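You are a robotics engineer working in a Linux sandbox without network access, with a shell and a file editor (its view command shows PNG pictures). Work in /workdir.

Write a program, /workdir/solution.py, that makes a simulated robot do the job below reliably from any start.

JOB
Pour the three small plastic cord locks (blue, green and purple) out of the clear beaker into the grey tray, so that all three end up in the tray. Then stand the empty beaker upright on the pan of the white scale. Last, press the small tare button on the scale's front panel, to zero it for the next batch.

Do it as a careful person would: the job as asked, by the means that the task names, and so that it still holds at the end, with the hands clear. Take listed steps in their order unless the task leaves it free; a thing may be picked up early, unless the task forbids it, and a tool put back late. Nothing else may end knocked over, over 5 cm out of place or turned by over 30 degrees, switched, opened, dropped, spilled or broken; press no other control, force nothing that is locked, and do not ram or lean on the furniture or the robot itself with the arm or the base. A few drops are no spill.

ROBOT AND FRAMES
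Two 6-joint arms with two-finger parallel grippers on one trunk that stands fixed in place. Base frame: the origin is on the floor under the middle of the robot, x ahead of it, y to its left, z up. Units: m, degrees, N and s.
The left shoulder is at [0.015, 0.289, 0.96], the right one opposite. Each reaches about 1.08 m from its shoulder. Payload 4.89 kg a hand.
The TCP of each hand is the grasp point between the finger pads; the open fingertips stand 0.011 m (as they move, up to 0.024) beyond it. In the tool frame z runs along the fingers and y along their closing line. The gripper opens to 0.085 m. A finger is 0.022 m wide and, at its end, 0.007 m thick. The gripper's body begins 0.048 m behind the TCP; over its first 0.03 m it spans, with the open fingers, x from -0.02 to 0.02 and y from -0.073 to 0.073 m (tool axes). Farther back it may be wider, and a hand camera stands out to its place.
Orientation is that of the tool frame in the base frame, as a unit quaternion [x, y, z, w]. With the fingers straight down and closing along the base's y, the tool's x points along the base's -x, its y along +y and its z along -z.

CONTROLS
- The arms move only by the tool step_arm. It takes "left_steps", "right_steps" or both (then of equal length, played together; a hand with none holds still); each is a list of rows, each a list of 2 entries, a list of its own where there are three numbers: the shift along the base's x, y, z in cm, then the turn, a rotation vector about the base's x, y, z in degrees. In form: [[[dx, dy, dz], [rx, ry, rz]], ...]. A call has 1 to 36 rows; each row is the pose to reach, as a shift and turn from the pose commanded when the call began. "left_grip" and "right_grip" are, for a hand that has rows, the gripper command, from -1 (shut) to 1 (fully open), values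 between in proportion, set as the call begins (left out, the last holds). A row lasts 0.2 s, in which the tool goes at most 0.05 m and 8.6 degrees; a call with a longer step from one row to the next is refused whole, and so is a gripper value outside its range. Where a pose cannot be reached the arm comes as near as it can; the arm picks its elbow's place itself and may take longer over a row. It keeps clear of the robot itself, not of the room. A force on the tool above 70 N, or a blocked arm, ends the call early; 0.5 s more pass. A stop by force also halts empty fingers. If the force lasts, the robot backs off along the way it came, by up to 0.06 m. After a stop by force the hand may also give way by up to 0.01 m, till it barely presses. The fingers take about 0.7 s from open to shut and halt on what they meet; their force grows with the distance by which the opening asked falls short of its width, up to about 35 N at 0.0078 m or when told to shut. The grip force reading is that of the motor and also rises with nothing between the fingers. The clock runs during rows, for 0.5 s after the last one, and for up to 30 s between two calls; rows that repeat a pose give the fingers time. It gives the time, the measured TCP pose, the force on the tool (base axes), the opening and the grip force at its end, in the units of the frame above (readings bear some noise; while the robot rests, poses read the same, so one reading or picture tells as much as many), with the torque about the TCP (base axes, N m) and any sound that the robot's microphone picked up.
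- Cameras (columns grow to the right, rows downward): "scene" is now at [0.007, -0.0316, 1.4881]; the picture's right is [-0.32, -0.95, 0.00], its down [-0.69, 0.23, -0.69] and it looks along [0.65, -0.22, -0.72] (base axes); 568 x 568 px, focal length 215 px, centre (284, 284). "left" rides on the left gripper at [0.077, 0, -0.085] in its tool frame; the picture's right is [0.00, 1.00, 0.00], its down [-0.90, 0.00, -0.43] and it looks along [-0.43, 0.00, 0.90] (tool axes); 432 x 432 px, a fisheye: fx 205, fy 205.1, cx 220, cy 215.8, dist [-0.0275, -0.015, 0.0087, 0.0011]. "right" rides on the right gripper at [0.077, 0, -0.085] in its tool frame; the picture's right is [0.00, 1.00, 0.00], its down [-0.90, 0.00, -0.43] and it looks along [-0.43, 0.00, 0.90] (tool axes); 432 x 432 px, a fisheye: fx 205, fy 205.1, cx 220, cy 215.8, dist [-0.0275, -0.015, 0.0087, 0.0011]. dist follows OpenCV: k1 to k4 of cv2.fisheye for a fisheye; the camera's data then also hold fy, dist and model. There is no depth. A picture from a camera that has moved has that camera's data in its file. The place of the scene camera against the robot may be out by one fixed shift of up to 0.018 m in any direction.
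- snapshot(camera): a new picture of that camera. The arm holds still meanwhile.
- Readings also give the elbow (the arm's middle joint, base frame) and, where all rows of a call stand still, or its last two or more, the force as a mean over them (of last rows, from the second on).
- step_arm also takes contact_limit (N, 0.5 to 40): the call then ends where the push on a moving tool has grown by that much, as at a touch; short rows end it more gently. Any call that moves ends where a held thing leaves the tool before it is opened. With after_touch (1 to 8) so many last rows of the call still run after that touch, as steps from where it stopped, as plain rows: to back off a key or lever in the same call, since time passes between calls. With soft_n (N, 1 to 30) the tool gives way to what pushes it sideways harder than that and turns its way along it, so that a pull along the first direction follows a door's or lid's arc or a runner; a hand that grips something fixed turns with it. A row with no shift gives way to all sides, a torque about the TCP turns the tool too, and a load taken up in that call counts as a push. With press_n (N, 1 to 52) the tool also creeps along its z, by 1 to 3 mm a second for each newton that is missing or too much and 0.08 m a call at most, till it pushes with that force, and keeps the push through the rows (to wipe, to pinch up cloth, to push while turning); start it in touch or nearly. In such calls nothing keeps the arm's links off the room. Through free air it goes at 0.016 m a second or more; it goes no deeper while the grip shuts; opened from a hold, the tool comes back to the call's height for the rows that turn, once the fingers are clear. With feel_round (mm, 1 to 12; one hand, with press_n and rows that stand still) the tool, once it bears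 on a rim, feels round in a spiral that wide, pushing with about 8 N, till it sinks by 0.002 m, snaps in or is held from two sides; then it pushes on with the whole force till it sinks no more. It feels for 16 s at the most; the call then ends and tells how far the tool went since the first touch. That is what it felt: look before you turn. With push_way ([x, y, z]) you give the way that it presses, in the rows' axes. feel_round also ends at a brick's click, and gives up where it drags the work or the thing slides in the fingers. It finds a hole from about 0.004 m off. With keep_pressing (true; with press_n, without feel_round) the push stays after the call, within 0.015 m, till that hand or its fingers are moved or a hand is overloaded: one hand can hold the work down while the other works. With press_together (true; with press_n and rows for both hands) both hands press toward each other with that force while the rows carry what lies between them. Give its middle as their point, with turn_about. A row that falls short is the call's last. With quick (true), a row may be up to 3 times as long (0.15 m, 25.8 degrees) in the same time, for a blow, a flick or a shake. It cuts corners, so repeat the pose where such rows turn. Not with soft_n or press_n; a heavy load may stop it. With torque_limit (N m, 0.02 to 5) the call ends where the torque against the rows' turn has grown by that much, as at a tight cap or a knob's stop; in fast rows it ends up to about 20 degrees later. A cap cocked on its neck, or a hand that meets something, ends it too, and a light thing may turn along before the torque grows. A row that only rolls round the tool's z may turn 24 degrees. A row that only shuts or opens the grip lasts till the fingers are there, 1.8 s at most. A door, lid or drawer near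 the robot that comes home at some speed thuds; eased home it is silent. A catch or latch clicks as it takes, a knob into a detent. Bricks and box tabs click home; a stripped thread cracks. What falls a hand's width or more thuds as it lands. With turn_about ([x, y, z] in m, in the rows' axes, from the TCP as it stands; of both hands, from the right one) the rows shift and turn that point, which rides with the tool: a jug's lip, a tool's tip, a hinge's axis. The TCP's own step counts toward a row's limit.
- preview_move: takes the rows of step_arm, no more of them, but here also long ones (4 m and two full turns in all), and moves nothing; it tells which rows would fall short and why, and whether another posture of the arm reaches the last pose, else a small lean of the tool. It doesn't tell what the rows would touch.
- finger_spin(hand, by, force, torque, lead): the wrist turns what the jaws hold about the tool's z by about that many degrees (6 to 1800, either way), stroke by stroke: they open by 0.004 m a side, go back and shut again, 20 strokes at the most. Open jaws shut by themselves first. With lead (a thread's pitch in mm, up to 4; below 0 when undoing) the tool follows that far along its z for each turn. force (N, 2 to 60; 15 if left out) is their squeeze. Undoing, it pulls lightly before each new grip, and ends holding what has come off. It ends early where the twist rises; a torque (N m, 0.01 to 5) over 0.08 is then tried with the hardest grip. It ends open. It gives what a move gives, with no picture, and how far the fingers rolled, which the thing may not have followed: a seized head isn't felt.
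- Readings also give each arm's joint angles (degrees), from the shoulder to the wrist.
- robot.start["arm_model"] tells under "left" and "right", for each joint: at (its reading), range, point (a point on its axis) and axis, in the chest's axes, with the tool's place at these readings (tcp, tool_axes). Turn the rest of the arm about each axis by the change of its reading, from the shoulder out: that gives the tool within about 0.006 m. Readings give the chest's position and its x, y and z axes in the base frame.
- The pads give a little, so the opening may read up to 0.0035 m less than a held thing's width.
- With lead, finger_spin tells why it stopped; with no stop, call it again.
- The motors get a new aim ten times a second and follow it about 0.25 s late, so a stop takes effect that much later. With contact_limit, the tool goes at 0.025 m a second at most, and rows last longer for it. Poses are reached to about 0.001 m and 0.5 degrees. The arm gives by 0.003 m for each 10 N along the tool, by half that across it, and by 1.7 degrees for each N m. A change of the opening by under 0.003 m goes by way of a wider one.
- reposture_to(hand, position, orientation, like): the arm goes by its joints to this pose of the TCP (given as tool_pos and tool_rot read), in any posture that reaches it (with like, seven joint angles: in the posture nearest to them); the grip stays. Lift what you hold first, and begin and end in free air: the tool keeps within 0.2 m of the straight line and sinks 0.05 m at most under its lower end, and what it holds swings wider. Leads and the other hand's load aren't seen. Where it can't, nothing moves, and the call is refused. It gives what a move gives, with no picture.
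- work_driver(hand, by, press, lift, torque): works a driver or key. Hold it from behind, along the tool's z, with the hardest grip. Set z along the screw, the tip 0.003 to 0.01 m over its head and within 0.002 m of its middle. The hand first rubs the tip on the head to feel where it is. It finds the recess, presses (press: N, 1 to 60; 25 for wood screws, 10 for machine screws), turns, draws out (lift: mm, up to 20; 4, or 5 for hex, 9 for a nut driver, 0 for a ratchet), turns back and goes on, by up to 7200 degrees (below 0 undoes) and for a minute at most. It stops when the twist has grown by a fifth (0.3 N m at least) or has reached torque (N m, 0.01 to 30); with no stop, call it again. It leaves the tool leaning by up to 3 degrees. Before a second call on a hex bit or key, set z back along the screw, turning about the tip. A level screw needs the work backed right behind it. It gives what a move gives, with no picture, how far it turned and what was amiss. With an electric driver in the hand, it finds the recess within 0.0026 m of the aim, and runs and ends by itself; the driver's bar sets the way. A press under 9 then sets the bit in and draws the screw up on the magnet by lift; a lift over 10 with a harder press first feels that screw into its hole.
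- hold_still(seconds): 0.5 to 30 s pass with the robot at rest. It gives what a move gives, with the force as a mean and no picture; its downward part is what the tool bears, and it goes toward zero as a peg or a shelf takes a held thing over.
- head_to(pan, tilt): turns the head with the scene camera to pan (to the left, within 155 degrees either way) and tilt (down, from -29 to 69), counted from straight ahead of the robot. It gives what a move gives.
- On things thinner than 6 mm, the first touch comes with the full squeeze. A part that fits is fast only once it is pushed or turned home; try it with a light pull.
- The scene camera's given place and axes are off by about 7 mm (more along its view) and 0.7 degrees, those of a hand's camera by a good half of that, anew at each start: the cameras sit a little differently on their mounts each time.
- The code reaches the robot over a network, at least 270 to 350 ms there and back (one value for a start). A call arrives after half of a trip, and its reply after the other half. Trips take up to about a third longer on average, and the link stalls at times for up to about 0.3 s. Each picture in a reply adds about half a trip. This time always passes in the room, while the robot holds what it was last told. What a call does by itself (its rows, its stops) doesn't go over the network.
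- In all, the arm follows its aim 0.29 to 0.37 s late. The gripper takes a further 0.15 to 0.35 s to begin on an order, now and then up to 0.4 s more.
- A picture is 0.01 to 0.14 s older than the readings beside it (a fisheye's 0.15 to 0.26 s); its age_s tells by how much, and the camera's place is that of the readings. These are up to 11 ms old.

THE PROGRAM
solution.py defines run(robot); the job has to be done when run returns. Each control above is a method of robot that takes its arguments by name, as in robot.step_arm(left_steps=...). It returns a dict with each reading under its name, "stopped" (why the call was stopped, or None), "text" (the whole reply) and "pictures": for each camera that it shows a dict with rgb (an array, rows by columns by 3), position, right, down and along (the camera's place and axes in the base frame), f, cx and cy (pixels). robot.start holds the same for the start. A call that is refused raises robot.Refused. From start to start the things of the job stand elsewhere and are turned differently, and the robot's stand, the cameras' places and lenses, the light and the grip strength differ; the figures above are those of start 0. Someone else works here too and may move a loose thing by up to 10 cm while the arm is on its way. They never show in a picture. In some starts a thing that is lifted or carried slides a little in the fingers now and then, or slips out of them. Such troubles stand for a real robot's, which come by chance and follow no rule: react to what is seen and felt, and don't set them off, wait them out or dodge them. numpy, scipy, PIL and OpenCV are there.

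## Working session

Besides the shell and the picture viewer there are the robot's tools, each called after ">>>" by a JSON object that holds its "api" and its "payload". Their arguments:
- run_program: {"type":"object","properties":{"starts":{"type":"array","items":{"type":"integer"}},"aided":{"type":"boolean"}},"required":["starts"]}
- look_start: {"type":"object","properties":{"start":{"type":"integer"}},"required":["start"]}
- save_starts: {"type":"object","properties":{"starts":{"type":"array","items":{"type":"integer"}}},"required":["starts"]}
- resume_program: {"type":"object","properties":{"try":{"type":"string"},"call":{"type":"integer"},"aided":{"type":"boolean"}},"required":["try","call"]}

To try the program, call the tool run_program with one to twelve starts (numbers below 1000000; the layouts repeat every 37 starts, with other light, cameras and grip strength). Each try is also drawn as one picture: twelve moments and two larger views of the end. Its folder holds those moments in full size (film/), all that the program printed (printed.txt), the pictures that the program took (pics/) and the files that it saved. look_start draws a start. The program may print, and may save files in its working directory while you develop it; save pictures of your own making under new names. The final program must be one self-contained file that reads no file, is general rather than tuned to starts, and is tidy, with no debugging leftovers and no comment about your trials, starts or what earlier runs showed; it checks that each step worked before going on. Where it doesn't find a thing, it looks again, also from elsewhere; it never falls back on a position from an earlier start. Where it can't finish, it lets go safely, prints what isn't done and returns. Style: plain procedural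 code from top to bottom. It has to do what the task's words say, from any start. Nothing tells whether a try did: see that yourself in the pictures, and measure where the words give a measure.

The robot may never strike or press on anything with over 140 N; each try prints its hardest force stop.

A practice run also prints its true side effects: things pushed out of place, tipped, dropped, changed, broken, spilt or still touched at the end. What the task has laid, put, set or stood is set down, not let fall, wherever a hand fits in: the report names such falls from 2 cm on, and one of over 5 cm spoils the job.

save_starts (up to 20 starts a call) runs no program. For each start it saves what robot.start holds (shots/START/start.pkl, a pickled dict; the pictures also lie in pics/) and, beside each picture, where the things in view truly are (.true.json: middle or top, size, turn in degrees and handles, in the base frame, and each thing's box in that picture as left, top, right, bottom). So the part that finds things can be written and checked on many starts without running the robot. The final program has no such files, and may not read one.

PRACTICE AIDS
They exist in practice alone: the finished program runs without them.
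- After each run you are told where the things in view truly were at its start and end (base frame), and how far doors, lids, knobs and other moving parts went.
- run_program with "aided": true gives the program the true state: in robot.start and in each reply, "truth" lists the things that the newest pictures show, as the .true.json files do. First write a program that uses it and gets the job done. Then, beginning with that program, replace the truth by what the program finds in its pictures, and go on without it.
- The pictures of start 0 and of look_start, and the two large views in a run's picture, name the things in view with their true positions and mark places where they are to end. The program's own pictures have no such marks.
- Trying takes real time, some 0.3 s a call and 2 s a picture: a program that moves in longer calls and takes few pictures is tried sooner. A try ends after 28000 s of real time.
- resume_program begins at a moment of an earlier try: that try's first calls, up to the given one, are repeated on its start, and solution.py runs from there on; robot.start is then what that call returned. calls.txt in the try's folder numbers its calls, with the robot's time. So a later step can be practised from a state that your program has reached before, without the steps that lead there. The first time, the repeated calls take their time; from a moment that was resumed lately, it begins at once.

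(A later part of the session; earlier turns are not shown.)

View /workdir/pics/g.png

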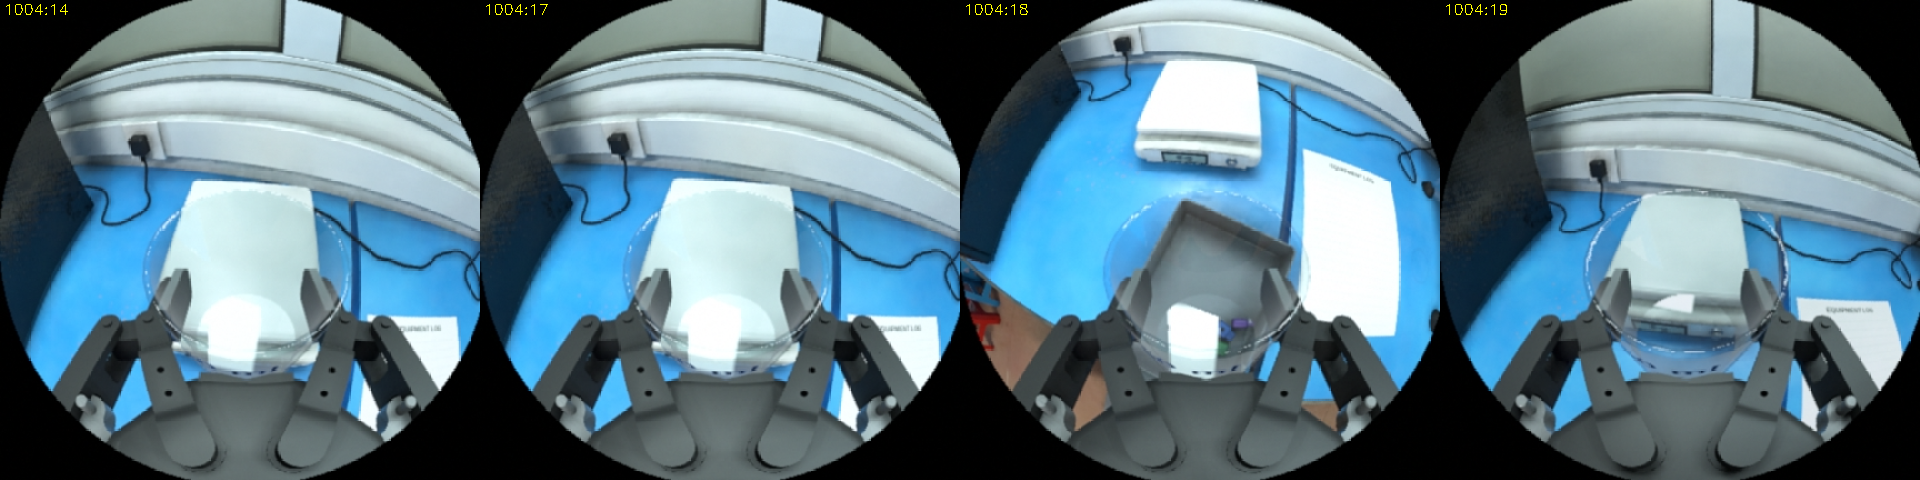

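```bash
cd /workdir && cat -n dev/sol.py | sed -n 1,400p
```

```text
     1	"""Pour the cord locks from the beaker into the tray, stand the beaker on the scale and tare the scale.
     2	
     3	The right arm does the work and finds everything with its hand camera, by fitting outlines of known
     4	size to the picture. A place is (x, y, turn in degrees) on the bench. A hold is (height of the grasp
     5	over the beaker's foot, offset of its axis from the grasp point, lean of its axis in the tool frame).
     6	"""
     7	from contextlib import suppress
     8	from types import SimpleNamespace
     9	
    10	import cv2
    11	import numpy as np
    12	from scipy.spatial.transform import Rotation
    13	
    14	UP = np.array([0.0, 0.0, 1.0])
    15	
    16	# The bench, and the sizes of the things; the scale's parts are given in its own frame.
    17	BENCH, WORK_AREA = 0.8, np.array([[0.42, -0.42], [1.15, 0.32]])
    18	BEAKER_RADIUS, BEAKER_HEIGHT = 0.0345, 0.089
    19	TRAY_SIZE = np.array([0.22, 0.15, 0.045])
    20	SCALE_SIZE = np.array([0.25, 0.185, 0.055])
    21	PAN, PAN_SIZE = np.array([0.005, 0.0, 0.064]), (0.21, 0.165)
    22	DISPLAY, DISPLAY_HALF, DISPLAY_FRAME = np.array([-0.1255, 0.0155, 0.023]), (0.033, 0.0115), 0.0033
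    23	BUTTON = np.array([-0.1344, -0.052, 0.023])
    24	ONE_DIGIT_INK = 0.023
    25	LOCK_HUES = {"blue": 128, "green": 213, "purple": 64}
    26	
    27	# The right arm, and the parts of its hand in the tool frame.
    28	SHOULDER, WRIST_OFFSET = np.array([0.06, -0.42]), 0.127
    29	CAMERA = np.array([0.077, 0.0, -0.085])
    30	FINGER_EDGE = np.array([-0.011, 0.0, 0.024])
    31	LINK_HOLES = np.array([[0.018, 0.0011 + side * y, z] for side in (-1, 1) for y, z in ((0.0292, -0.057), (0.0238, -0.0635))])
    32	GRIPPER_TINT = np.array([0.935, 1.04, 1.025])
    33	
    34	# Postures as joint angles, and poses in free air as (position, azimuth, pitch).
    35	CAMERA_ABOVE, CAMERA_BELOW = [30, 10, 0, 105, 0, -100, 0], [10, 10, 0, 90, 120, 90, 0]
    36	OVERVIEWS = [([0.52, -0.02, 1.08], 5, 50), ([0.5, 0.1, 1.05], 10, 48),
    37	             ([0.55, -0.16, 1.08], 8, 45), ([0.66, 0.0, 1.06], 15, 42)]
    38	FINGERS_DOWN = [([0.62, -0.15, 1.1], 10, 65), ([0.58, -0.1, 1.12], 10, 70), ([0.6, -0.2, 1.08], 5, 60)]
    39	LEFT_REST, RIGHT_REST = np.array([0.33, 0.36, 1.2]), np.array([0.55, -0.18, 1.1])
    40	GRASP_HEIGHT, GRASP_PITCH, CARRY_HEIGHT = 0.042, 12.0, 0.15
    41	
    42	
    43	class Stuck(Exception):
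    44	    """The job cannot be carried on."""
    45	
    46	
    47	class Slipped(Exception):
    48	    """The beaker has left the fingers."""
    49	
    50	
    51	# Geometry
    52	
    53	
    54	def heading(degrees):
    55	    angle = np.radians(degrees)
    56	    return np.stack([np.cos(angle), np.sin(angle), 0 * angle], -1)
    57	
    58	
    59	def grid(*axes):
    60	    return np.stack(np.meshgrid(*axes), -1).reshape(-1, len(axes))
    61	
    62	
    63	def ramp(value, zero, one):
    64	    return np.clip((value - zero) / (one - zero), 0, 1)
    65	
    66	
    67	def frames(places, height=BENCH):
    68	    """Origins and axes of things that stand upright at these places."""
    69	    ahead = heading(places[:, 2])
    70	    origins = np.column_stack([places[:, :2], np.full(len(places), height)])
    71	    return origins, np.stack([ahead, np.cross(UP, ahead), np.broadcast_to(UP, ahead.shape)], -1)
    72	
    73	
    74	def point_of(place, local=(0, 0, 0)):
    75	    """Points given in the frame of the thing at this place, in the base frame."""
    76	    origins, axes = frames(place[None])
    77	    return origins[0] + np.asarray(local) @ axes[0].T
    78	
    79	
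    80	def held_frames(holds, tcp, turn):
    81	    """Origins and axes of a beaker in these holds."""
    82	    lean = np.radians(holds[:, 2])
    83	    axis = np.stack([np.cos(lean), 0 * lean, np.sin(lean)], -1)
    84	    side = np.broadcast_to([0.0, -1.0, 0.0], axis.shape)
    85	    ahead = np.cross(side, axis)
    86	    feet = holds[:, 1:2] * ahead - holds[:, :1] * axis
    87	    return tcp + feet @ turn.as_matrix().T, turn.as_matrix() @ np.stack([ahead, side, axis], -1)
    88	
    89	
    90	def section(length, width, corner, count):
    91	    """A rounded rectangle: evenly spaced points, their normals, and a finer ring for finding its flanks."""
    92	    angles = np.arange(721) * 0.5 + 0.25
    93	    ring = np.sign(heading(angles)) * [length / 2 - corner, width / 2 - corner, 0] + heading(angles) * corner
    94	    way = np.append(0, np.cumsum(np.linalg.norm(np.diff(ring, axis=0), axis=1)))
    95	    even = np.linspace(0, way[-1], count, endpoint=False)
    96	    points = np.stack([np.interp(even, way, ring[:, k]) for k in range(3)], 1)
    97	    return points, heading(np.interp(even, way, angles)), ring[:-1:10]
    98	
    99	
   100	def gap_to(points, place, size):
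   101	    """Distance of each point from the box of this size that stands at the place."""
   102	    origins, axes = frames(place[None])
   103	    local = (points - origins[0]) @ axes[0] - UP * size[2] / 2
   104	    return np.linalg.norm(np.maximum(np.abs(local) - size / 2, 0), axis=-1)
   105	
   106	
   107	def gripper_parts(opening):
   108	    """Points that span the two fingers and the body of the gripper, in the tool frame."""
   109	    half, tip = opening / 2, 0.013 + 0.014 * np.sqrt(max(0, 1 - opening / 0.086))
   110	    finger = [(half - 0.001, tip), (half + 0.009, tip), (half - 0.001, -0.02), (half + 0.024, -0.018),
   111	              (half - 0.01, -0.052), (0.074, -0.046)]
   112	    fingers = [np.array([(x, side * y, z) for x in (-0.012, 0.012) for y, z in finger]) for side in (-1, 1)]
   113	    return fingers + [grid([-0.016, 0.016], np.linspace(-0.074, 0.074, 7), [-0.052, -0.11])]
   114	
   115	
   116	def tool_frame(azimuth, pitch, roll=180.0):
   117	    """Fingers along the azimuth, pitched down; roll 180 has the camera above the hand, roll 0 below it."""
   118	    along = heading(azimuth) * np.cos(np.radians(pitch)) - UP * np.sin(np.radians(pitch))
   119	    across = heading(azimuth + 90)
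   120	    level = Rotation.from_matrix(np.column_stack([np.cross(across, along), across, along]))
   121	    return level * Rotation.from_euler("z", roll, degrees=True)
   122	
   123	
   124	def arm_azimuth(point):
   125	    """The direction in which the right arm stretches out to reach the point."""
   126	    reach = point[:2] - SHOULDER
   127	    return np.degrees(np.arctan2(reach[1], reach[0]) - np.arcsin(WRIST_OFFSET / np.linalg.norm(reach)))
   128	
   129	
   130	BEAKER_SHAPE = section(2 * BEAKER_RADIUS, 2 * BEAKER_RADIUS, BEAKER_RADIUS, 48)
   131	TRAY_SHAPE = section(*TRAY_SIZE[:2], 0.004, 48)
   132	SCALE_SHAPE = section(*SCALE_SIZE[:2], 0.015, 48)
   133	
   134	
   135	# Pictures
   136	
   137	
   138	def project(view, points):
   139	    """The pixels at which points of the base frame show in the fisheye picture."""
   140	    local = (points - view["position"]) @ np.array([view["right"], view["down"], view["along"]]).T
   141	    radius = np.hypot(local[..., 0], local[..., 1]) + 1e-9
   142	    angle = np.arctan2(radius, local[..., 2])
   143	    scale = angle * np.polyval([*view["dist"][::-1], 1], angle * angle) / radius
   144	    return local[..., :2] * scale[..., None] * [view["f"], view["fy"]] + [view["cx"], view["cy"]]
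   145	
   146	
   147	def sample(layer, pixels):
   148	    """The layer's values at these pixels, interpolated."""
   149	    flat = pixels.reshape(-1, 2).astype(np.float32)
   150	    padded = np.pad(flat, ((0, -len(flat) % 1024), (0, 0))).reshape(-1, 1024, 2)
   151	    values = cv2.remap(layer, padded, None, cv2.INTER_LINEAR, borderMode=cv2.BORDER_REPLICATE)
   152	    return values.reshape(-1, *layer.shape[2:])[:len(flat)].reshape(pixels.shape[:-1] + layer.shape[2:])
   153	
   154	
   155	def cover(view, mask, points):
   156	    """A copy of the mask, cleared where the convex body spanned by the points shows."""
   157	    pixels = project(view, np.vstack([points, (points + points[:, None]).reshape(-1, 3) / 2]))
   158	    return cv2.fillConvexPoly(mask.copy(), cv2.convexHull(np.round(pixels).astype(np.int32)), 0)
   159	
   160	
   161	def make_view(bot, picture):
   162	    """The picture with its camera's corrected place, white-balanced colour layers and masks of what is in sight."""
   163	    tcp, turn = pose(bot)
   164	    view = dict(picture, picture=picture, position=picture["position"] + turn.apply(bot.camera_shift), tcp=tcp, turn=turn)
   165	    rgb = np.minimum(picture["rgb"] * bot.gains, 255 * bot.gains.min())
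   166	    rgb = cv2.GaussianBlur(rgb.astype(np.float32), (0, 0), 0.8)
   167	    blue = (rgb[..., 2] - rgb[..., 0]) / (rgb[..., 2] + rgb[..., 0] + 20)
   168	    bench = rgb[..., 2][blue > 0.3]
   169	    rgb /= np.percentile(bench, 75) if bench.size > 1000 else 190
   170	    level = rgb.mean(2)
   171	    neutral = ramp(blue, 0.42, 0.15) * ramp(blue, -0.2, -0.05)
   172	    view.update(rgb=rgb, light=np.log(level + 0.04), neutral=neutral, bluish=ramp(blue, 0.1, 0.2),
   173	                grey=neutral * ramp(level, 1.0, 0.8) * ramp(level, 0.08, 0.18),
   174	                glass=-np.log(np.linalg.norm(rgb - np.float32([0.45, 0.53, 0.57]), axis=2) + 0.1))
   175	    clear = cv2.circle(np.zeros_like(level), (round(view["cx"]), round(view["cy"])), round(view["f"]), 1, -1)
   176	    for part in gripper_parts(bot.now["right_finger_gap"]):
   177	        clear = cover(view, clear, tcp + turn.apply(part))
   178	    view["clear"] = view["bare"] = clear
   179	    if bot.hold is not None:
   180	        feet, axes = held_frames(bot.hold[None], tcp, turn)
   181	        rim = 1.1 * BEAKER_SHAPE[0][::2]
   182	        view["bare"] = cover(view, clear, feet + np.vstack([rim, rim + UP * BEAKER_HEIGHT]) @ axes[0].T)
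   183	    return view
   184	
   185	
   186	def silhouette(view, origins, axes, shape, height, rungs):
   187	    """Points on a prism's foot, rim and flanks, their tangents and outward directions, and which of them outline it."""
   188	    points, normals, ring = shape
   189	    eye = np.einsum("hij,hi->hj", axes, view["position"] - origins)
   190	    facing = eye @ normals.T > (points * normals).sum(1)
   191	    rays = ring[:, :2] - eye[:, None, :2]
   192	    bearing = np.arctan2(eye[:, 1:2] * rays[..., 0] - eye[:, :1] * rays[..., 1], -(rays * eye[:, None, :2]).sum(-1))
   193	    flanks = ring[np.stack([bearing.argmin(1), bearing.argmax(1)], 1)]
   194	    flanks = flanks[:, :, None] + np.outer((np.arange(rungs) + 0.5) * height / rungs, UP)
   195	    rims = np.vstack([points, points + UP * height])
   196	    edge = np.concatenate([np.broadcast_to(rims, (len(eye), *rims.shape)), flanks.reshape(len(eye), -1, 3)], 1)
   197	    tangents = np.vstack([np.cross(UP, normals)] * 2 + [UP] * 2 * rungs)
   198	    sides = np.repeat(facing.any(1)[:, None], 2 * rungs, 1)
   199	    outline = np.hstack([facing ^ (eye[:, 2:] < 0), facing ^ (eye[:, 2:] > height), sides])
   200	    return edge, tangents, edge - UP * height / 2, outline
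   201	
   202	
   203	def edge_pixels(view, origins, axes, edge, tangents, outward):
   204	    """Where edge points show in the picture, and the edge's outward normal there."""
   205	    back = axes.transpose(0, 2, 1)
   206	    points = origins[:, None] + edge @ back
   207	    across = np.cross(tangents @ back, points - view["position"])
   208	    across *= 0.01 * np.sign((across * (outward @ back)).sum(-1, keepdims=True))
   209	    pixels = project(view, points)
   210	    normals = project(view, points + across) - pixels
   211	    return pixels, normals / (np.linalg.norm(normals, axis=-1, keepdims=True) + 1e-9)
   212	
   213	
   214	def step_across(layer, pixels, normals, width, full):
   215	    """How much the layer falls along the normals; a fall of more than full counts hardly more."""
   216	    return np.tanh((sample(layer, pixels - width * normals) - sample(layer, pixels + width * normals)) / full)
   217	
   218	
   219	def contrast(view, layer, full, placed, edges, width):
   220	    """How well the layer falls off across the edges, from -1 to 1; hidden edges count for little."""
   221	    pixels, normals = edge_pixels(view, *placed, *edges[:3])
   222	    seen, used = sample(view["bare"], pixels), edges[3]
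   223	    steps = step_across(view[layer], pixels, normals, width, full)
   224	    return (steps * seen * used).sum(1) / np.maximum(((0.4 + 0.6 * seen) * used).sum(1), 10)
   225	
   226	
   227	def filling(view, layer, placed, inside):
   228	    """The layer's mean at those inner points that are in sight."""
   229	    pixels = project(view, placed[0][:, None] + inside @ placed[1].transpose(0, 2, 1))
   230	    seen = sample(view["bare"], pixels)
   231	    return (sample(view[layer], pixels) * seen).sum(1) / np.maximum(seen.sum(1), len(inside) / 3)
   232	
   233	
   234	def search(score, guesses, step, widths, keep=4):
   235	    """Climb from the best few guesses with ever smaller steps; gives the best score and its guess."""
   236	    rough = np.concatenate([score(part, widths[0]) for part in np.array_split(guesses, len(guesses) // 1000 + 1)])
   237	    moves = grid(*[(0, -size, size) if size else (0,) for size in step])
   238	    found = []
   239	    for _ in range(keep):
   240	        best = guesses[rough.argmax()]
   241	        rough[(np.abs(guesses - best) <= 3 * np.array(step)).all(1)] = -np.inf
   242	        for level, width in enumerate(widths):
   243	            for _ in range(6):
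   244	                scores = score(best + moves / 2 ** level, width)
   245	                best = best + moves[scores.argmax()] / 2 ** level
   246	                if scores.argmax() == 0:
   247	                    break
   248	        found.append((scores.max(), best))
   249	    return max(found, key=lambda pair: pair[0])
   250	
   251	
   252	# Finding things
   253	
   254	
   255	def beaker_outline(view, placed, width):
   256	    return contrast(view, "glass", 0.25, placed, silhouette(view, *placed, BEAKER_SHAPE, BEAKER_HEIGHT, 14), width)
   257	
   258	
   259	def beaker_score(view, places, width):
   260	    placed = frames(places)
   261	    return beaker_outline(view, placed, width) * filling(view, "bluish", placed, BEAKER_SHAPE[0][::3] * 0.7 + UP * 0.08)
   262	
   263	
   264	def tray_score(view, places, width):
   265	    placed = frames(places)
   266	    outline = contrast(view, "grey", 0.7, placed, silhouette(view, *placed, TRAY_SHAPE, TRAY_SIZE[2], 3), width)
   267	    return outline * filling(view, "grey", placed, TRAY_SHAPE[0][::2] * 0.7 + UP * 0.02) ** 2
   268	
   269	
   270	def display_edges(inset, sign):
   271	    """A rectangle on the scale's display, this far inside its outer edge."""
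   272	    wide, high = np.subtract(DISPLAY_HALF, inset)
   273	    rows = []
   274	    for side in (-1, 1):
   275	        for part in np.linspace(-0.85, 0.85, 6):
   276	            rows.append((DISPLAY + [0, part * wide, side * high], [0, 1, 0], [0, 0, side * sign]))
   277	        for part in np.linspace(-0.6, 0.6, 4):
   278	            rows.append((DISPLAY + [0, side * wide, part * high], [0, 0, 1], [0, side * sign, 0]))
   279	    return (*np.array(rows, float).transpose(1, 0, 2), np.ones(len(rows)))
   280	
   281	
   282	def scale_score(view, places, width):
   283	    placed = frames(places)
   284	    body = contrast(view, "neutral", 0.7, placed, silhouette(view, *placed, SCALE_SHAPE, SCALE_SIZE[2], 3), width)
   285	    display = contrast(view, "light", 0.5, placed, display_edges(0, -1), min(width, 2))
   286	    front = filling(view, "neutral", placed, grid([DISPLAY[0]], np.linspace(-0.07, 0.07, 5), [0.012, 0.034]))
   287	    return (0.6 * body + 0.4 * display) * front
   288	
   289	
   290	def panel_score(view, places, width):
   291	    """How well the display's dark frame fits, with the middle of the scale's front at these places."""
   292	    placed = frames(places - np.column_stack([heading(places[:, 2])[:, :2] * DISPLAY[0], np.zeros(len(places))]))
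   293	    outer = contrast(view, "light", 0.6, placed, display_edges(0, -1), width)
   294	    inner = contrast(view, "light", 0.6, placed, display_edges(DISPLAY_FRAME, 1), width)
   295	    return (outer + inner) / 2
   296	
   297	
   298	THINGS = {
   299	    "beaker": SimpleNamespace(score=beaker_score, layer="bluish", height=0.08, spacing=0.008, turns=[0],
   300	                              step=(0.004, 0.004, 0), widths=(4, 3, 2, 1.5), enough=0.5),
   301	    "tray": SimpleNamespace(score=tray_score, layer="grey", height=0.02, spacing=0.02, turns=np.arange(0, 180, 15),
   302	                            step=(0.008, 0.008, 5), widths=(7, 4, 2.5, 1.5), enough=0.38),
   303	    "scale": SimpleNamespace(score=scale_score, layer="neutral", height=0.06, spacing=0.015, turns=np.arange(-48, 49, 12),
   304	                             step=(0.008, 0.008, 4), widths=(6, 4, 2.5, 1.5), enough=0.36),
   305	}
   306	
   307	
   308	def fit(view, name, near=None, within=0.12):
   309	    """The best score and place for the thing, near a place or anywhere on the bench."""
   310	    thing = THINGS[name]
   311	    low, high = WORK_AREA if near is None else np.clip([near[:2] - within, near[:2] + within], *WORK_AREA)
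   312	    guesses = grid(*[np.arange(a, b, thing.spacing) for a, b in zip(low, high)], thing.turns)
   313	    likeness = sample(view[thing.layer], project(view, frames(guesses, BENCH + thing.height)[0]))
   314	    guesses = guesses[likeness >= min(0.5, likeness.max())]
   315	    return search(lambda places, width: thing.score(view, places, width), guesses, thing.step, thing.widths, 6)
   316	
   317	
   318	def find(bot, view, name):
   319	    """Note the thing's place if the view shows it, looking first where it was last seen."""
   320	    for near in ([bot.places[name]] if name in bot.places else []) + [None]:
   321	        score, place = fit(view, name, near)
   322	        if score >= THINGS[name].enough:
   323	            bot.places[name] = place
   324	            return True
   325	    return False
   326	
   327	
   328	def still_there(view, layer, place, size, height):
   329	    """Whether a close view shows the layer's colour all over a face of this size at the place."""
   330	    spots = grid(*[np.linspace(-0.45, 0.45, 12) * side for side in size], [height])
   331	    return filling(dict(view, bare=view["clear"]), layer, frames(place[None]), spots)[0] > 0.88
   332	
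   333	
   334	def camera_error(view):
   335	    """How sure, and by how much the camera sits off its given place, going by the holes in the open fingers' links."""
   336	    spots = cv2.GaussianBlur(view["light"], (0, 0), 4) - cv2.GaussianBlur(view["light"], (0, 0), 1.5)
   337	
   338	    def score(shifts, _):
   339	        darkness = sample(spots, project(view, view["tcp"] + (LINK_HOLES - shifts[:, None]) @ view["turn"].as_matrix().T))
   340	        return darkness.mean(1) + darkness.min(1)
   341	
   342	    return search(score, grid(*[np.arange(-0.013, 0.0131, 0.0006)] * 3), [0.0003] * 3, (0, 0), 1)
   343	
   344	
   345	def colour_gains(view):
   346	    """Factors for red, green and blue that undo the camera's colour cast, going by the grey of the gripper."""
   347	    gripper = view["rgb"][(view["clear"] == 0) & (view["rgb"].min(2) > 0.05)]
   348	    return GRIPPER_TINT / np.median(gripper / gripper.mean(1, keepdims=True), 0)
   349	
   350	
   351	def edge_directions(view):
   352	    """For each pixel, the direction of the colour edge there as a doubled angle, whatever its contrast."""
   353	    rgb = view["rgb"] / np.sqrt(view["rgb"].mean(2, keepdims=True) + 0.1)
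   354	    dx, dy = cv2.Sobel(rgb, cv2.CV_32F, 1, 0) / 8, cv2.Sobel(rgb, cv2.CV_32F, 0, 1) / 8
   355	    tensor = cv2.GaussianBlur(np.stack([dx * dx - dy * dy, 2 * dx * dy, dx * dx + dy * dy], -1).sum(2), (0, 0), 1)
   356	    return tensor[..., :2] / (tensor[..., 2:] + 0.008 ** 2)
   357	
   358	
   359	def measure_hold(views):
   360	    """How the beaker sits in the fingers, from views of it against different backgrounds."""
   361	    holds = grid(np.arange(0.027, 0.092, 0.0015), np.arange(-0.008, 0.0081, 0.004), np.arange(-50.0, 13, 2))
   362	    first, count = views[0], len(BEAKER_SHAPE[0])
   363	    placed = held_frames(holds, first["tcp"], first["turn"])
   364	    edge, tangents, outward, used = silhouette(first, *placed, BEAKER_SHAPE, BEAKER_HEIGHT, 12)
   365	    pixels, normals = edge_pixels(first, *placed, edge[:, count:], tangents[count:], outward[:, count:])
   366	    doubled = np.stack([normals[..., 0] ** 2 - normals[..., 1] ** 2, 2 * normals[..., 0] * normals[..., 1]], -1)
   367	    seen, far = sample(first["clear"], pixels), used[:, count:2 * count]
   368	    scores = -3.7 * (holds[:, 1] / 0.008) ** 2
   369	    for view in views:
   370	        aligned = (sample(edge_directions(view), pixels) * doubled).sum(-1)[:, :count]
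   371	        tinted = step_across(view["glass"], pixels[:, :count], normals[:, :count], 2, 0.08)
   372	        flanks = step_across(view["glass"], pixels[:, count:], normals[:, count:], 2, 0.4) * seen[:, count:]
   373	        rim = (0.3 * (aligned + tinted) * far + 0.22 * aligned * ~far) * seen[:, :count]
   374	        scores += (rim.sum(1) + 6 * flanks.sum(1) / np.maximum(seen[:, count:].sum(1), 10)) / len(views)
   375	    return holds[scores.argmax()]
   376	
   377	
   378	def locks_in_tray(view, tray):
   379	    """The colours of the cord locks that show through the tray's opening."""
   380	    long, wide = TRAY_SIZE[:2] / 2 - 0.006
   381	    opening = grid(np.arange(-long, long, 0.002), np.arange(-wide, wide, 0.002), [TRAY_SIZE[2]])
   382	    pixels = project(view, point_of(tray, opening))
   383	    pixels = pixels[sample(view["bare"], pixels) > 0.99]
   384	    if len(pixels) < 500:
   385	        return set()
   386	    logs = np.log(sample(view["rgb"], pixels) + 0.03)
   387	    chroma = logs[:, 0] - logs[:, 1] + 1j * (logs[:, 2] - logs[:, 1])
   388	    chroma -= np.median(chroma.real) + 1j * np.median(chroma.imag)
   389	    hues = np.angle(chroma[np.abs(chroma) > 0.25], deg=True) % 360
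   390	    return {colour for colour, hue in LOCK_HUES.items() if (np.abs(hues - hue) < 11).sum() >= 8}
   391	
   392	
   393	def stands_on_pan(view, scale):
   394	    """Whether the view shows the beaker upright on the pan, with all of its foot."""
   395	    spots = point_of(scale, PAN + grid(np.arange(-0.072, 0.073, 0.006), np.arange(-0.048, 0.049, 0.006), [0])) * [1, 1, 0]
   396	    score, _ = search(lambda places, width: beaker_outline(view, frames(places, BENCH + PAN[2]), width), spots,
   397	                      (0.003, 0.003, 0), (4, 3, 2))
   398	    return score > 0.5
   399	
   400	
```

```bash
cd /workdir && cat -n dev/sol.py | sed -n 400,770p
```

```text
   400	
   401	def fit_panel(view, scale):
   402	    """How sure, and where the scale stands, going by a close view of its display's frame."""
   403	    front = np.append(point_of(scale, DISPLAY * [1, 0, 0])[:2], scale[2])
   404	    guesses = front + grid(*[np.arange(-0.024, 0.0241, 0.002)] * 2, [-4, 0, 4])
   405	    score, front = search(lambda places, width: panel_score(view, places, width), guesses,
   406	                          (0.001, 0.001, 1.5), (2.5, 2, 1.5))
   407	    return score, np.append(point_of(front, DISPLAY * [-1, 0, 0])[:2], front[2])
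   408	
   409	
   410	def ink_width(view, scale):
   411	    """How wide the writing on the display is."""
   412	    across, heights = np.arange(-0.026, 0.026, 0.0005), np.arange(-0.005, 0.0051, 0.0005)
   413	    spots = point_of(scale, DISPLAY + grid([0], across, heights))
   414	    darkest = sample(view["light"], project(view, spots)).reshape(len(across), -1).min(1)
   415	    inked = across[darkest < (np.percentile(darkest, 85) + darkest.min()) / 2]
   416	    return np.ptp(inked) if inked.size else np.inf
   417	
   418	
   419	# Moving
   420	
   421	
   422	def pose(bot, hand="right"):
   423	    return np.array(bot.now[hand + "_tool_pos"]), Rotation.from_quat(bot.now[hand + "_tool_rot"])
   424	
   425	
   426	def follow(bot, way, hand="right", stride=0.03, swing=7.0, grip=None, touch=None):
   427	    """Move through the poses of the way. With touch (N), stop at a contact and tell whether there was one."""
   428	    point, turn = pose(bot, hand)
   429	    poses = []
   430	    for goal, goal_turn in way:
   431	        shift, twist = goal - point, (goal_turn * turn.inv()).as_rotvec(degrees=True)
   432	        count = int(np.ceil(max(1, np.linalg.norm(shift) / stride, np.linalg.norm(twist) / swing)))
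   433	        poses += [(point + shift * part, Rotation.from_rotvec(twist * part, degrees=True) * turn)
   434	                  for part in np.arange(1, count + 1) / count]
   435	        point, turn = point + shift, goal_turn
   436	    options = {name: value for name, value in ((hand + "_grip", grip), ("contact_limit", touch)) if value is not None}
   437	    while poses:
   438	        point, turn = pose(bot, hand)
   439	        rows = []
   440	        while poses and len(rows) < 36 and (poses[0][1] * turn.inv()).magnitude() < 2.4:
   441	            goal, goal_turn = poses.pop(0)
   442	            rows.append([(100 * (goal - point)).tolist(), (goal_turn * turn.inv()).as_rotvec(degrees=True).tolist()])
   443	        bot.now = bot.robot.step_arm(**{hand + "_steps": rows}, **options)
   444	        if bot.hold is not None and bot.now["right_finger_gap"] < 0.055:
   445	            raise Slipped("the beaker slipped out of the fingers")
   446	        if bot.now["stopped"]:
   447	            if touch is None:
   448	                raise Stuck(bot.now["stopped"])
   449	            return True
   450	    return False
   451	
   452	
   453	def move(bot, point, turn=None, **options):
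   454	    return follow(bot, [(np.array(point), pose(bot)[1] if turn is None else turn)], **options)
   455	
   456	
   457	def set_fingers(bot, grip):
   458	    bot.hold = None
   459	    move(bot, pose(bot)[0], grip=grip)
   460	
   461	
   462	def look(bot, *goal, **options):
   463	    """Move to the pose, if one is given, and take a view."""
   464	    if goal:
   465	        move(bot, *goal, **options)
   466	    return make_view(bot, bot.robot.snapshot(camera="right")["pictures"]["right"])
   467	
   468	
   469	def rise(bot, height):
   470	    point, _ = pose(bot)
   471	    if point[2] < BENCH + height - 0.005:
   472	        move(bot, [*point[:2], BENCH + height])
   473	
   474	
   475	def turn_wrist(bot, roll, posture, poses):
   476	    """Swing the wrist over to the other posture, at the first of the poses to which the arm finds a way."""
   477	    for point, azimuth, pitch in poses * 2:
   478	        try:
   479	            bot.now = bot.robot.reposture_to(hand="right", position=point, like=posture,
   480	                                             orientation=tool_frame(azimuth, pitch, roll).as_quat().tolist())
   481	        except bot.robot.Refused:
   482	            move(bot, (pose(bot)[0] + point) / 2)
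   483	            continue
   484	        if bot.now["stopped"]:
   485	            raise Stuck(bot.now["stopped"])
   486	        bot.roll = roll
   487	        return
   488	    raise Stuck("the arm finds no way to turn its wrist over")
   489	
   490	
   491	def search_bench(bot, name):
   492	    """Look for the thing from one overview after another."""
   493	    rise(bot, CARRY_HEIGHT)
   494	    for point, azimuth, pitch in OVERVIEWS:
   495	        if find(bot, look(bot, point, tool_frame(azimuth, pitch + (0 if bot.roll else 20), bot.roll)), name):
   496	            return
   497	    raise Stuck(f"the {name} is nowhere to be seen" + (" standing upright" if name == "beaker" else ""))
   498	
   499	
   500	def settle_on(bot, name, viewpoint):
   501	    """Look at the thing from the viewpoint that goes with its place, until it is seen where it was expected."""
   502	    for _ in range(5):
   503	        expected = bot.places[name]
   504	        view = look(bot, *viewpoint(expected))
   505	        if not find(bot, view, name):
   506	            search_bench(bot, name)
   507	        if np.linalg.norm((bot.places[name] - expected)[:2]) < 0.025:
   508	            return view
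   509	    raise Stuck(f"the {name} is not seen twice in the same place")
   510	
   511	
   512	# The steps of the job
   513	
   514	
   515	def get_ready(bot):
   516	    """Take the left hand out of the way, bring the right camera over the bench and find the three things."""
   517	    point, turn = pose(bot, "left")
   518	    drawn_back = np.append(min(point[0], 0.4), point[1:])
   519	    follow(bot, [(drawn_back, turn), (LEFT_REST, turn)], hand="left", stride=0.04)
   520	    turn_wrist(bot, 180, CAMERA_ABOVE, OVERVIEWS)
   521	    for point, azimuth, pitch in OVERVIEWS:
   522	        view = look(bot, point, tool_frame(azimuth, pitch), grip=1)
   523	        sureness, shift = camera_error(view)
   524	        if sureness > 0.55:
   525	            bot.camera_shift = shift
   526	            break
   527	    bot.gains = colour_gains(view)
   528	    view = make_view(bot, view["picture"])
   529	    for name in [name for name in THINGS if not find(bot, view, name)]:
   530	        search_bench(bot, name)
   531	
   532	
   533	def grasp_azimuth(bot):
   534	    """The direction in which the open hand comes at the beaker with room to spare; never from the computer's side."""
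   535	    grasp = point_of(bot.places["beaker"]) + UP * GRASP_HEIGHT
   536	    hand = np.vstack(gripper_parts(0.085))
   537	    room = {}
   538	    for azimuth in (12, 6, 24, 0, 36, 48):
   539	        way = grasp - np.outer([0, 0.02, 0.04, 0.07], heading(azimuth))
   540	        swept = way[:, None] + tool_frame(azimuth, GRASP_PITCH).apply(hand)
   541	        gaps = [gap_to(swept, bot.places["tray"], TRAY_SIZE), gap_to(swept, bot.places["scale"], SCALE_SIZE)]
   542	        room[azimuth] = min(np.min(gaps), 0.012)
   543	    return max(room, key=room.get)
   544	
   545	
   546	def grasp_beaker(bot):
   547	    """Close in on the beaker from the side, looking on the way, and shut the fingers on it."""
   548	    def from_above(place):
   549	        azimuth = grasp_azimuth(bot)
   550	        return point_of(place) - heading(azimuth) * 0.09 + UP * 0.13, tool_frame(azimuth, 35)
   551	
   552	    rise(bot, 0.12)
   553	    settle_on(bot, "beaker", from_above)
   554	    azimuth, expected = grasp_azimuth(bot), bot.places["beaker"]
   555	    turn = tool_frame(azimuth, GRASP_PITCH)
   556	    view = look(bot, point_of(expected) - heading(azimuth) * 0.07 + UP * (GRASP_HEIGHT + 0.02), turn, stride=0.025)
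   557	    if not find(bot, view, "beaker") or np.linalg.norm(bot.places["beaker"] - expected) > 0.012:
   558	        return False
   559	    grasp = point_of(bot.places["beaker"]) + UP * GRASP_HEIGHT
   560	    follow(bot, [(grasp - heading(azimuth) * 0.05 + UP * 0.012, turn), (grasp, turn)], stride=0.02)
   561	    set_fingers(bot, -1)
   562	    if not 0.06 < bot.now["right_finger_gap"] < 0.075:
   563	        let_go(bot)
   564	        return False
   565	    bot.hold = np.array([GRASP_HEIGHT, 0, -GRASP_PITCH])
   566	    return True
   567	
   568	
   569	def let_go(bot):
   570	    """Open the fingers and draw them back from the beaker."""
   571	    set_fingers(bot, 1)
   572	    point, turn = pose(bot)
   573	    along = turn.apply(UP) * [1, 1, 0]
   574	    move(bot, point - 0.09 * along / np.linalg.norm(along) + UP * 0.02, stride=0.02)
   575	
   576	
   577	def set_down(bot, spot, azimuth):
   578	    """Lower the beaker upright onto the spot until it is felt to bear, and let go. Tells whether it met anything."""
   579	    turn = tool_frame(azimuth, np.clip(-bot.hold[2], 5, 35))
   580	    over = spot - held_frames(bot.hold[None], np.zeros(3), turn)[0][0] * [1, 1, 0]
   581	    follow(bot, [(np.append(over[:2], max(pose(bot)[0][2], spot[2] + 0.1)), turn), (over + UP * 0.1, turn)])
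   582	    height = np.inf
   583	    with suppress(Slipped):
   584	        while height - pose(bot)[0][2] > 0.003:
   585	            height = pose(bot)[0][2]
   586	            if not move(bot, over + UP * 0.018, turn, stride=0.004, touch=3):
   587	                rise(bot, CARRY_HEIGHT + 0.02)
   588	                return False
   589	    let_go(bot)
   590	    return True
   591	
   592	
   593	def pick_up(bot):
   594	    """Lift the beaker; if it has slid in the fingers, put it back and take it anew."""
   595	    for tries_left in range(4, -1, -1):
   596	        if not grasp_beaker(bot):
   597	            continue
   598	        spot, azimuth = point_of(bot.places["beaker"]), grasp_azimuth(bot)
   599	        follow(bot, [(spot + UP * 0.11, pose(bot)[1]), (spot + UP * CARRY_HEIGHT, tool_frame(azimuth, 22))], stride=0.02)
   600	        bot.hold = measure_hold([look(bot), look(bot, spot + UP * CARRY_HEIGHT, tool_frame(azimuth - 6, 30))])
   601	        as_grasped = abs(bot.hold[0] - GRASP_HEIGHT) < 0.011 and abs(bot.hold[2] + GRASP_PITCH) < 15
   602	        if as_grasped or not tries_left or not set_down(bot, spot, azimuth):
   603	            return
   604	    raise Stuck("the fingers get no hold of the beaker")
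   605	
   606	
   607	def pour_pose(bot, pitch, roll, clearance):
   608	    """The pose with the beaker rolled over the tray's middle and its lowest point this high over the bench."""
   609	    tray = point_of(bot.places["tray"])
   610	    turn = tool_frame(arm_azimuth(tray), pitch, 180 + roll)
   611	    feet, axes = held_frames(bot.hold[None], np.zeros(3), turn)
   612	    foot, axis = feet[0], axes[0][:, 2]
   613	    sag = axis * axis[2] - UP
   614	    sag *= BEAKER_RADIUS / max(np.linalg.norm(sag), 1e-6)
   615	    mouth = foot + axis * BEAKER_HEIGHT
   616	    point = tray - mouth - sag * min(1, np.arccos(axis[2]) / (np.pi / 2)) - axis * 0.03
   617	    point[2] = BENCH + max(clearance - (mouth + sag)[2], 0.06 - (foot + sag)[2], 0.08 - turn.apply(CAMERA)[2])
   618	    return point, turn
   619	
   620	
   621	def tray_viewpoint(place, back=0.06, left=0.07, height=0.16, pitch=45, roll=85):
   622	    """A pose beside the tray, with the beaker rolled toward it but not yet pouring."""
   623	    azimuth = arm_azimuth(point_of(place))
   624	    point = point_of(place) - heading(azimuth) * back + heading(azimuth + 90) * left + UP * height
   625	    return point, tool_frame(azimuth, pitch, 180 + roll)
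   626	
   627	
   628	def count_locks(bot):
   629	    """The colours seen in the tray, looking in from one side after another."""
   630	    colours = set()
   631	    for side in ((), (0.13, 0.13, 0.15, 48, 45), (0.12, -0.03, 0.16, 48, 0), (0.0, 0.16, 0.17, 45, 75)):
   632	        view = look(bot, *tray_viewpoint(bot.places["tray"], *side))
   633	        find(bot, view, "tray")
   634	        colours |= locks_in_tray(view, bot.places["tray"])
   635	        if len(colours) == len(LOCK_HUES):
   636	            break
   637	    return colours
   638	
   639	
   640	def pour(bot):
   641	    """Tip the beaker low over the tray until all three cord locks are seen in it."""
   642	    missing = set(LOCK_HUES)
   643	    for _ in range(4):
   644	        settle_on(bot, "tray", tray_viewpoint)
   645	        if not still_there(look(bot, *pour_pose(bot, 40, 95, 0.06)), "grey", bot.places["tray"], TRAY_SIZE[:2], 0.035):
   646	            rise(bot, CARRY_HEIGHT)
   647	            continue
   648	        tipping = [(40, 110, 0.055), (40, 125, 0.045), (40, 145, 0.04), (40, 165, 0.04), (28, 165, 0.045)]
   649	        follow(bot, [pour_pose(bot, *stage) for stage in tipping], swing=3)
   650	        follow(bot, [pour_pose(bot, 40, roll, 0.07) for roll in range(165, 100, -15)])
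   651	        missing -= count_locks(bot)
   652	        if not missing:
   653	            return
   654	    raise Stuck("not seen in the tray: the " + " and the ".join(sorted(missing)) + " cord lock")
   655	
   656	
   657	def scale_viewpoint(place, back=0.33, height=0.17, pitch=48):
   658	    """A pose on the way to the pan."""
   659	    pan = point_of(place, PAN * [1, 1, 0])
   660	    return pan - heading(arm_azimuth(pan)) * back + UP * height, tool_frame(arm_azimuth(pan), pitch)
   661	
   662	
   663	def stand_on_scale(bot):
   664	    """Stand the beaker on the pan and see that it stays upright there."""
   665	    for _ in range(3):
   666	        settle_on(bot, "scale", scale_viewpoint)
   667	        scale = bot.places["scale"]
   668	        views = [look(bot, *scale_viewpoint(scale, 0.19, 0.17, 15)), look(bot, *scale_viewpoint(scale, 0.11, 0.17, 30))]
   669	        bot.hold = measure_hold(views)
   670	        pan = point_of(scale, PAN)
   671	        if still_there(views[1], "neutral", scale, PAN_SIZE, PAN[2]):
   672	            if set_down(bot, pan - heading(arm_azimuth(pan)) * 0.02, arm_azimuth(pan)):
   673	                break
   674	    else:
   675	        raise Stuck("the pan is not where the scale was seen")
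   676	    for viewpoint in ((0.13, 0.17, 28), (0.22, 0.2, 35), (0.29, 0.2, 35)):
   677	        if stands_on_pan(look(bot, *scale_viewpoint(scale, *viewpoint)), scale):
   678	            return
   679	    raise Stuck("the beaker is not seen standing on the pan")
   680	
   681	
   682	def read_panel(bot):
   683	    """Place the scale exactly by its display; tells whether that shows a single digit."""
   684	    for _ in range(3):
   685	        scale = bot.places["scale"]
   686	        view = look(bot, point_of(scale, BUTTON + [0, 0.02, 0.09]), tool_frame(scale[2], 60, 0), grip=-1)
   687	        score, scale = fit_panel(view, scale)
   688	        if score > 0.42:
   689	            bot.places["scale"] = scale
   690	            return ink_width(view, scale) < ONE_DIGIT_INK
   691	        search_bench(bot, "scale")
   692	    raise Stuck("the scale's display is not seen")
   693	
   694	
   695	def press_button(bot):
   696	    """Bring the shut fingers down between tray and scale, and push the button. Tells whether it clicked."""
   697	    scale = bot.places["scale"]
   698	    ahead, button = heading(scale[2]), point_of(scale, BUTTON - UP * 0.0015)
   699	    backs = np.arange(0, 0.06, 0.001)
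   700	    lanes = point_of(scale, BUTTON + grid(-backs, [-0.01, 0.01], [0])).reshape(2, -1, 3)
   701	    blocked = gap_to(lanes, bot.places["tray"], TRAY_SIZE).min(0) == 0
   702	    room = backs[blocked.argmax()] if blocked.any() else backs[-1]
   703	    turn = tool_frame(scale[2], np.interp(room, [0.042, 0.058], [82, 68]), 0)
   704	    ready = button - turn.apply(FINGER_EDGE) - ahead * np.clip((room - 0.026) / 2, 0.004, 0.012)
   705	    move(bot, ready + UP * 0.04, turn)
   706	    if not move(bot, ready, turn, stride=0.005, touch=4):
   707	        move(bot, ready + ahead * 0.022, turn, stride=0.002, touch=5)
   708	    clicked = "click" in (bot.now.get("heard") or "")
   709	    follow(bot, [(ready, turn), (ready + UP * 0.05, turn)], stride=0.015)
   710	    return clicked
   711	
   712	
   713	def tare(bot):
   714	    """Press the tare button until the display has gone to zero."""
   715	    move(bot, FINGERS_DOWN[0][0], tool_frame(15, 35))
   716	    turn_wrist(bot, 0, CAMERA_BELOW, FINGERS_DOWN)
   717	    view = look(bot)
   718	    for name in [name for name in ("tray", "scale") if not find(bot, view, name)]:
   719	        search_bench(bot, name)
   720	    showed_weight = not read_panel(bot)
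   721	    for _ in range(3):
   722	        clicked = press_button(bot)
   723	        if read_panel(bot) and (clicked or showed_weight):
   724	            return
   725	    raise Stuck("the display does not go to zero")
   726	
   727	
   728	def with_beaker(bot, step):
   729	    """Do a step with the beaker in hand, picking it up again if it slips out."""
   730	    for _ in range(5):
   731	        try:
   732	            if bot.hold is None:
   733	                pick_up(bot)
   734	            return step(bot)
   735	        except Slipped:
   736	            set_fingers(bot, 1)
   737	            search_bench(bot, "beaker")
   738	    raise Stuck("the beaker keeps slipping out of the fingers")
   739	
   740	
   741	def withdraw(bot):
   742	    """Put down what is still held and take the hand up and back from the bench."""
   743	    if bot.hold is not None:
   744	        rise(bot, CARRY_HEIGHT)
   745	        move(bot, pose(bot)[0], tool_frame(grasp_azimuth(bot), 25))
   746	        set_down(bot, point_of(bot.places["beaker"]), grasp_azimuth(bot))
   747	    rise(bot, CARRY_HEIGHT)
   748	    move(bot, RIGHT_REST, stride=0.04)
   749	
   750	
   751	def run(robot):
   752	    bot = SimpleNamespace(robot=robot, now=robot.start, camera_shift=np.zeros(3), gains=np.ones(3),
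   753	                          roll=0, hold=None, places={})
   754	    to_do = ["pouring the cord locks into the tray", "standing the beaker on the scale", "taring the scale"]
   755	    try:
   756	        get_ready(bot)
   757	        with_beaker(bot, pour)
   758	        to_do.pop(0)
   759	        with_beaker(bot, stand_on_scale)
   760	        to_do.pop(0)
   761	        tare(bot)
   762	        print("Done: the cord locks are in the tray, the beaker stands on the scale and the scale reads zero.")
   763	    except (Stuck, robot.Refused) as trouble:
   764	        print(f"Not done: {', '.join(to_do)}. Reason: {trouble}.")
   765	    try:
   766	        withdraw(bot)
   767	    except (Stuck, Slipped, robot.Refused) as trouble:
   768	        print(f"The hand could not be taken back: {trouble}.")
```

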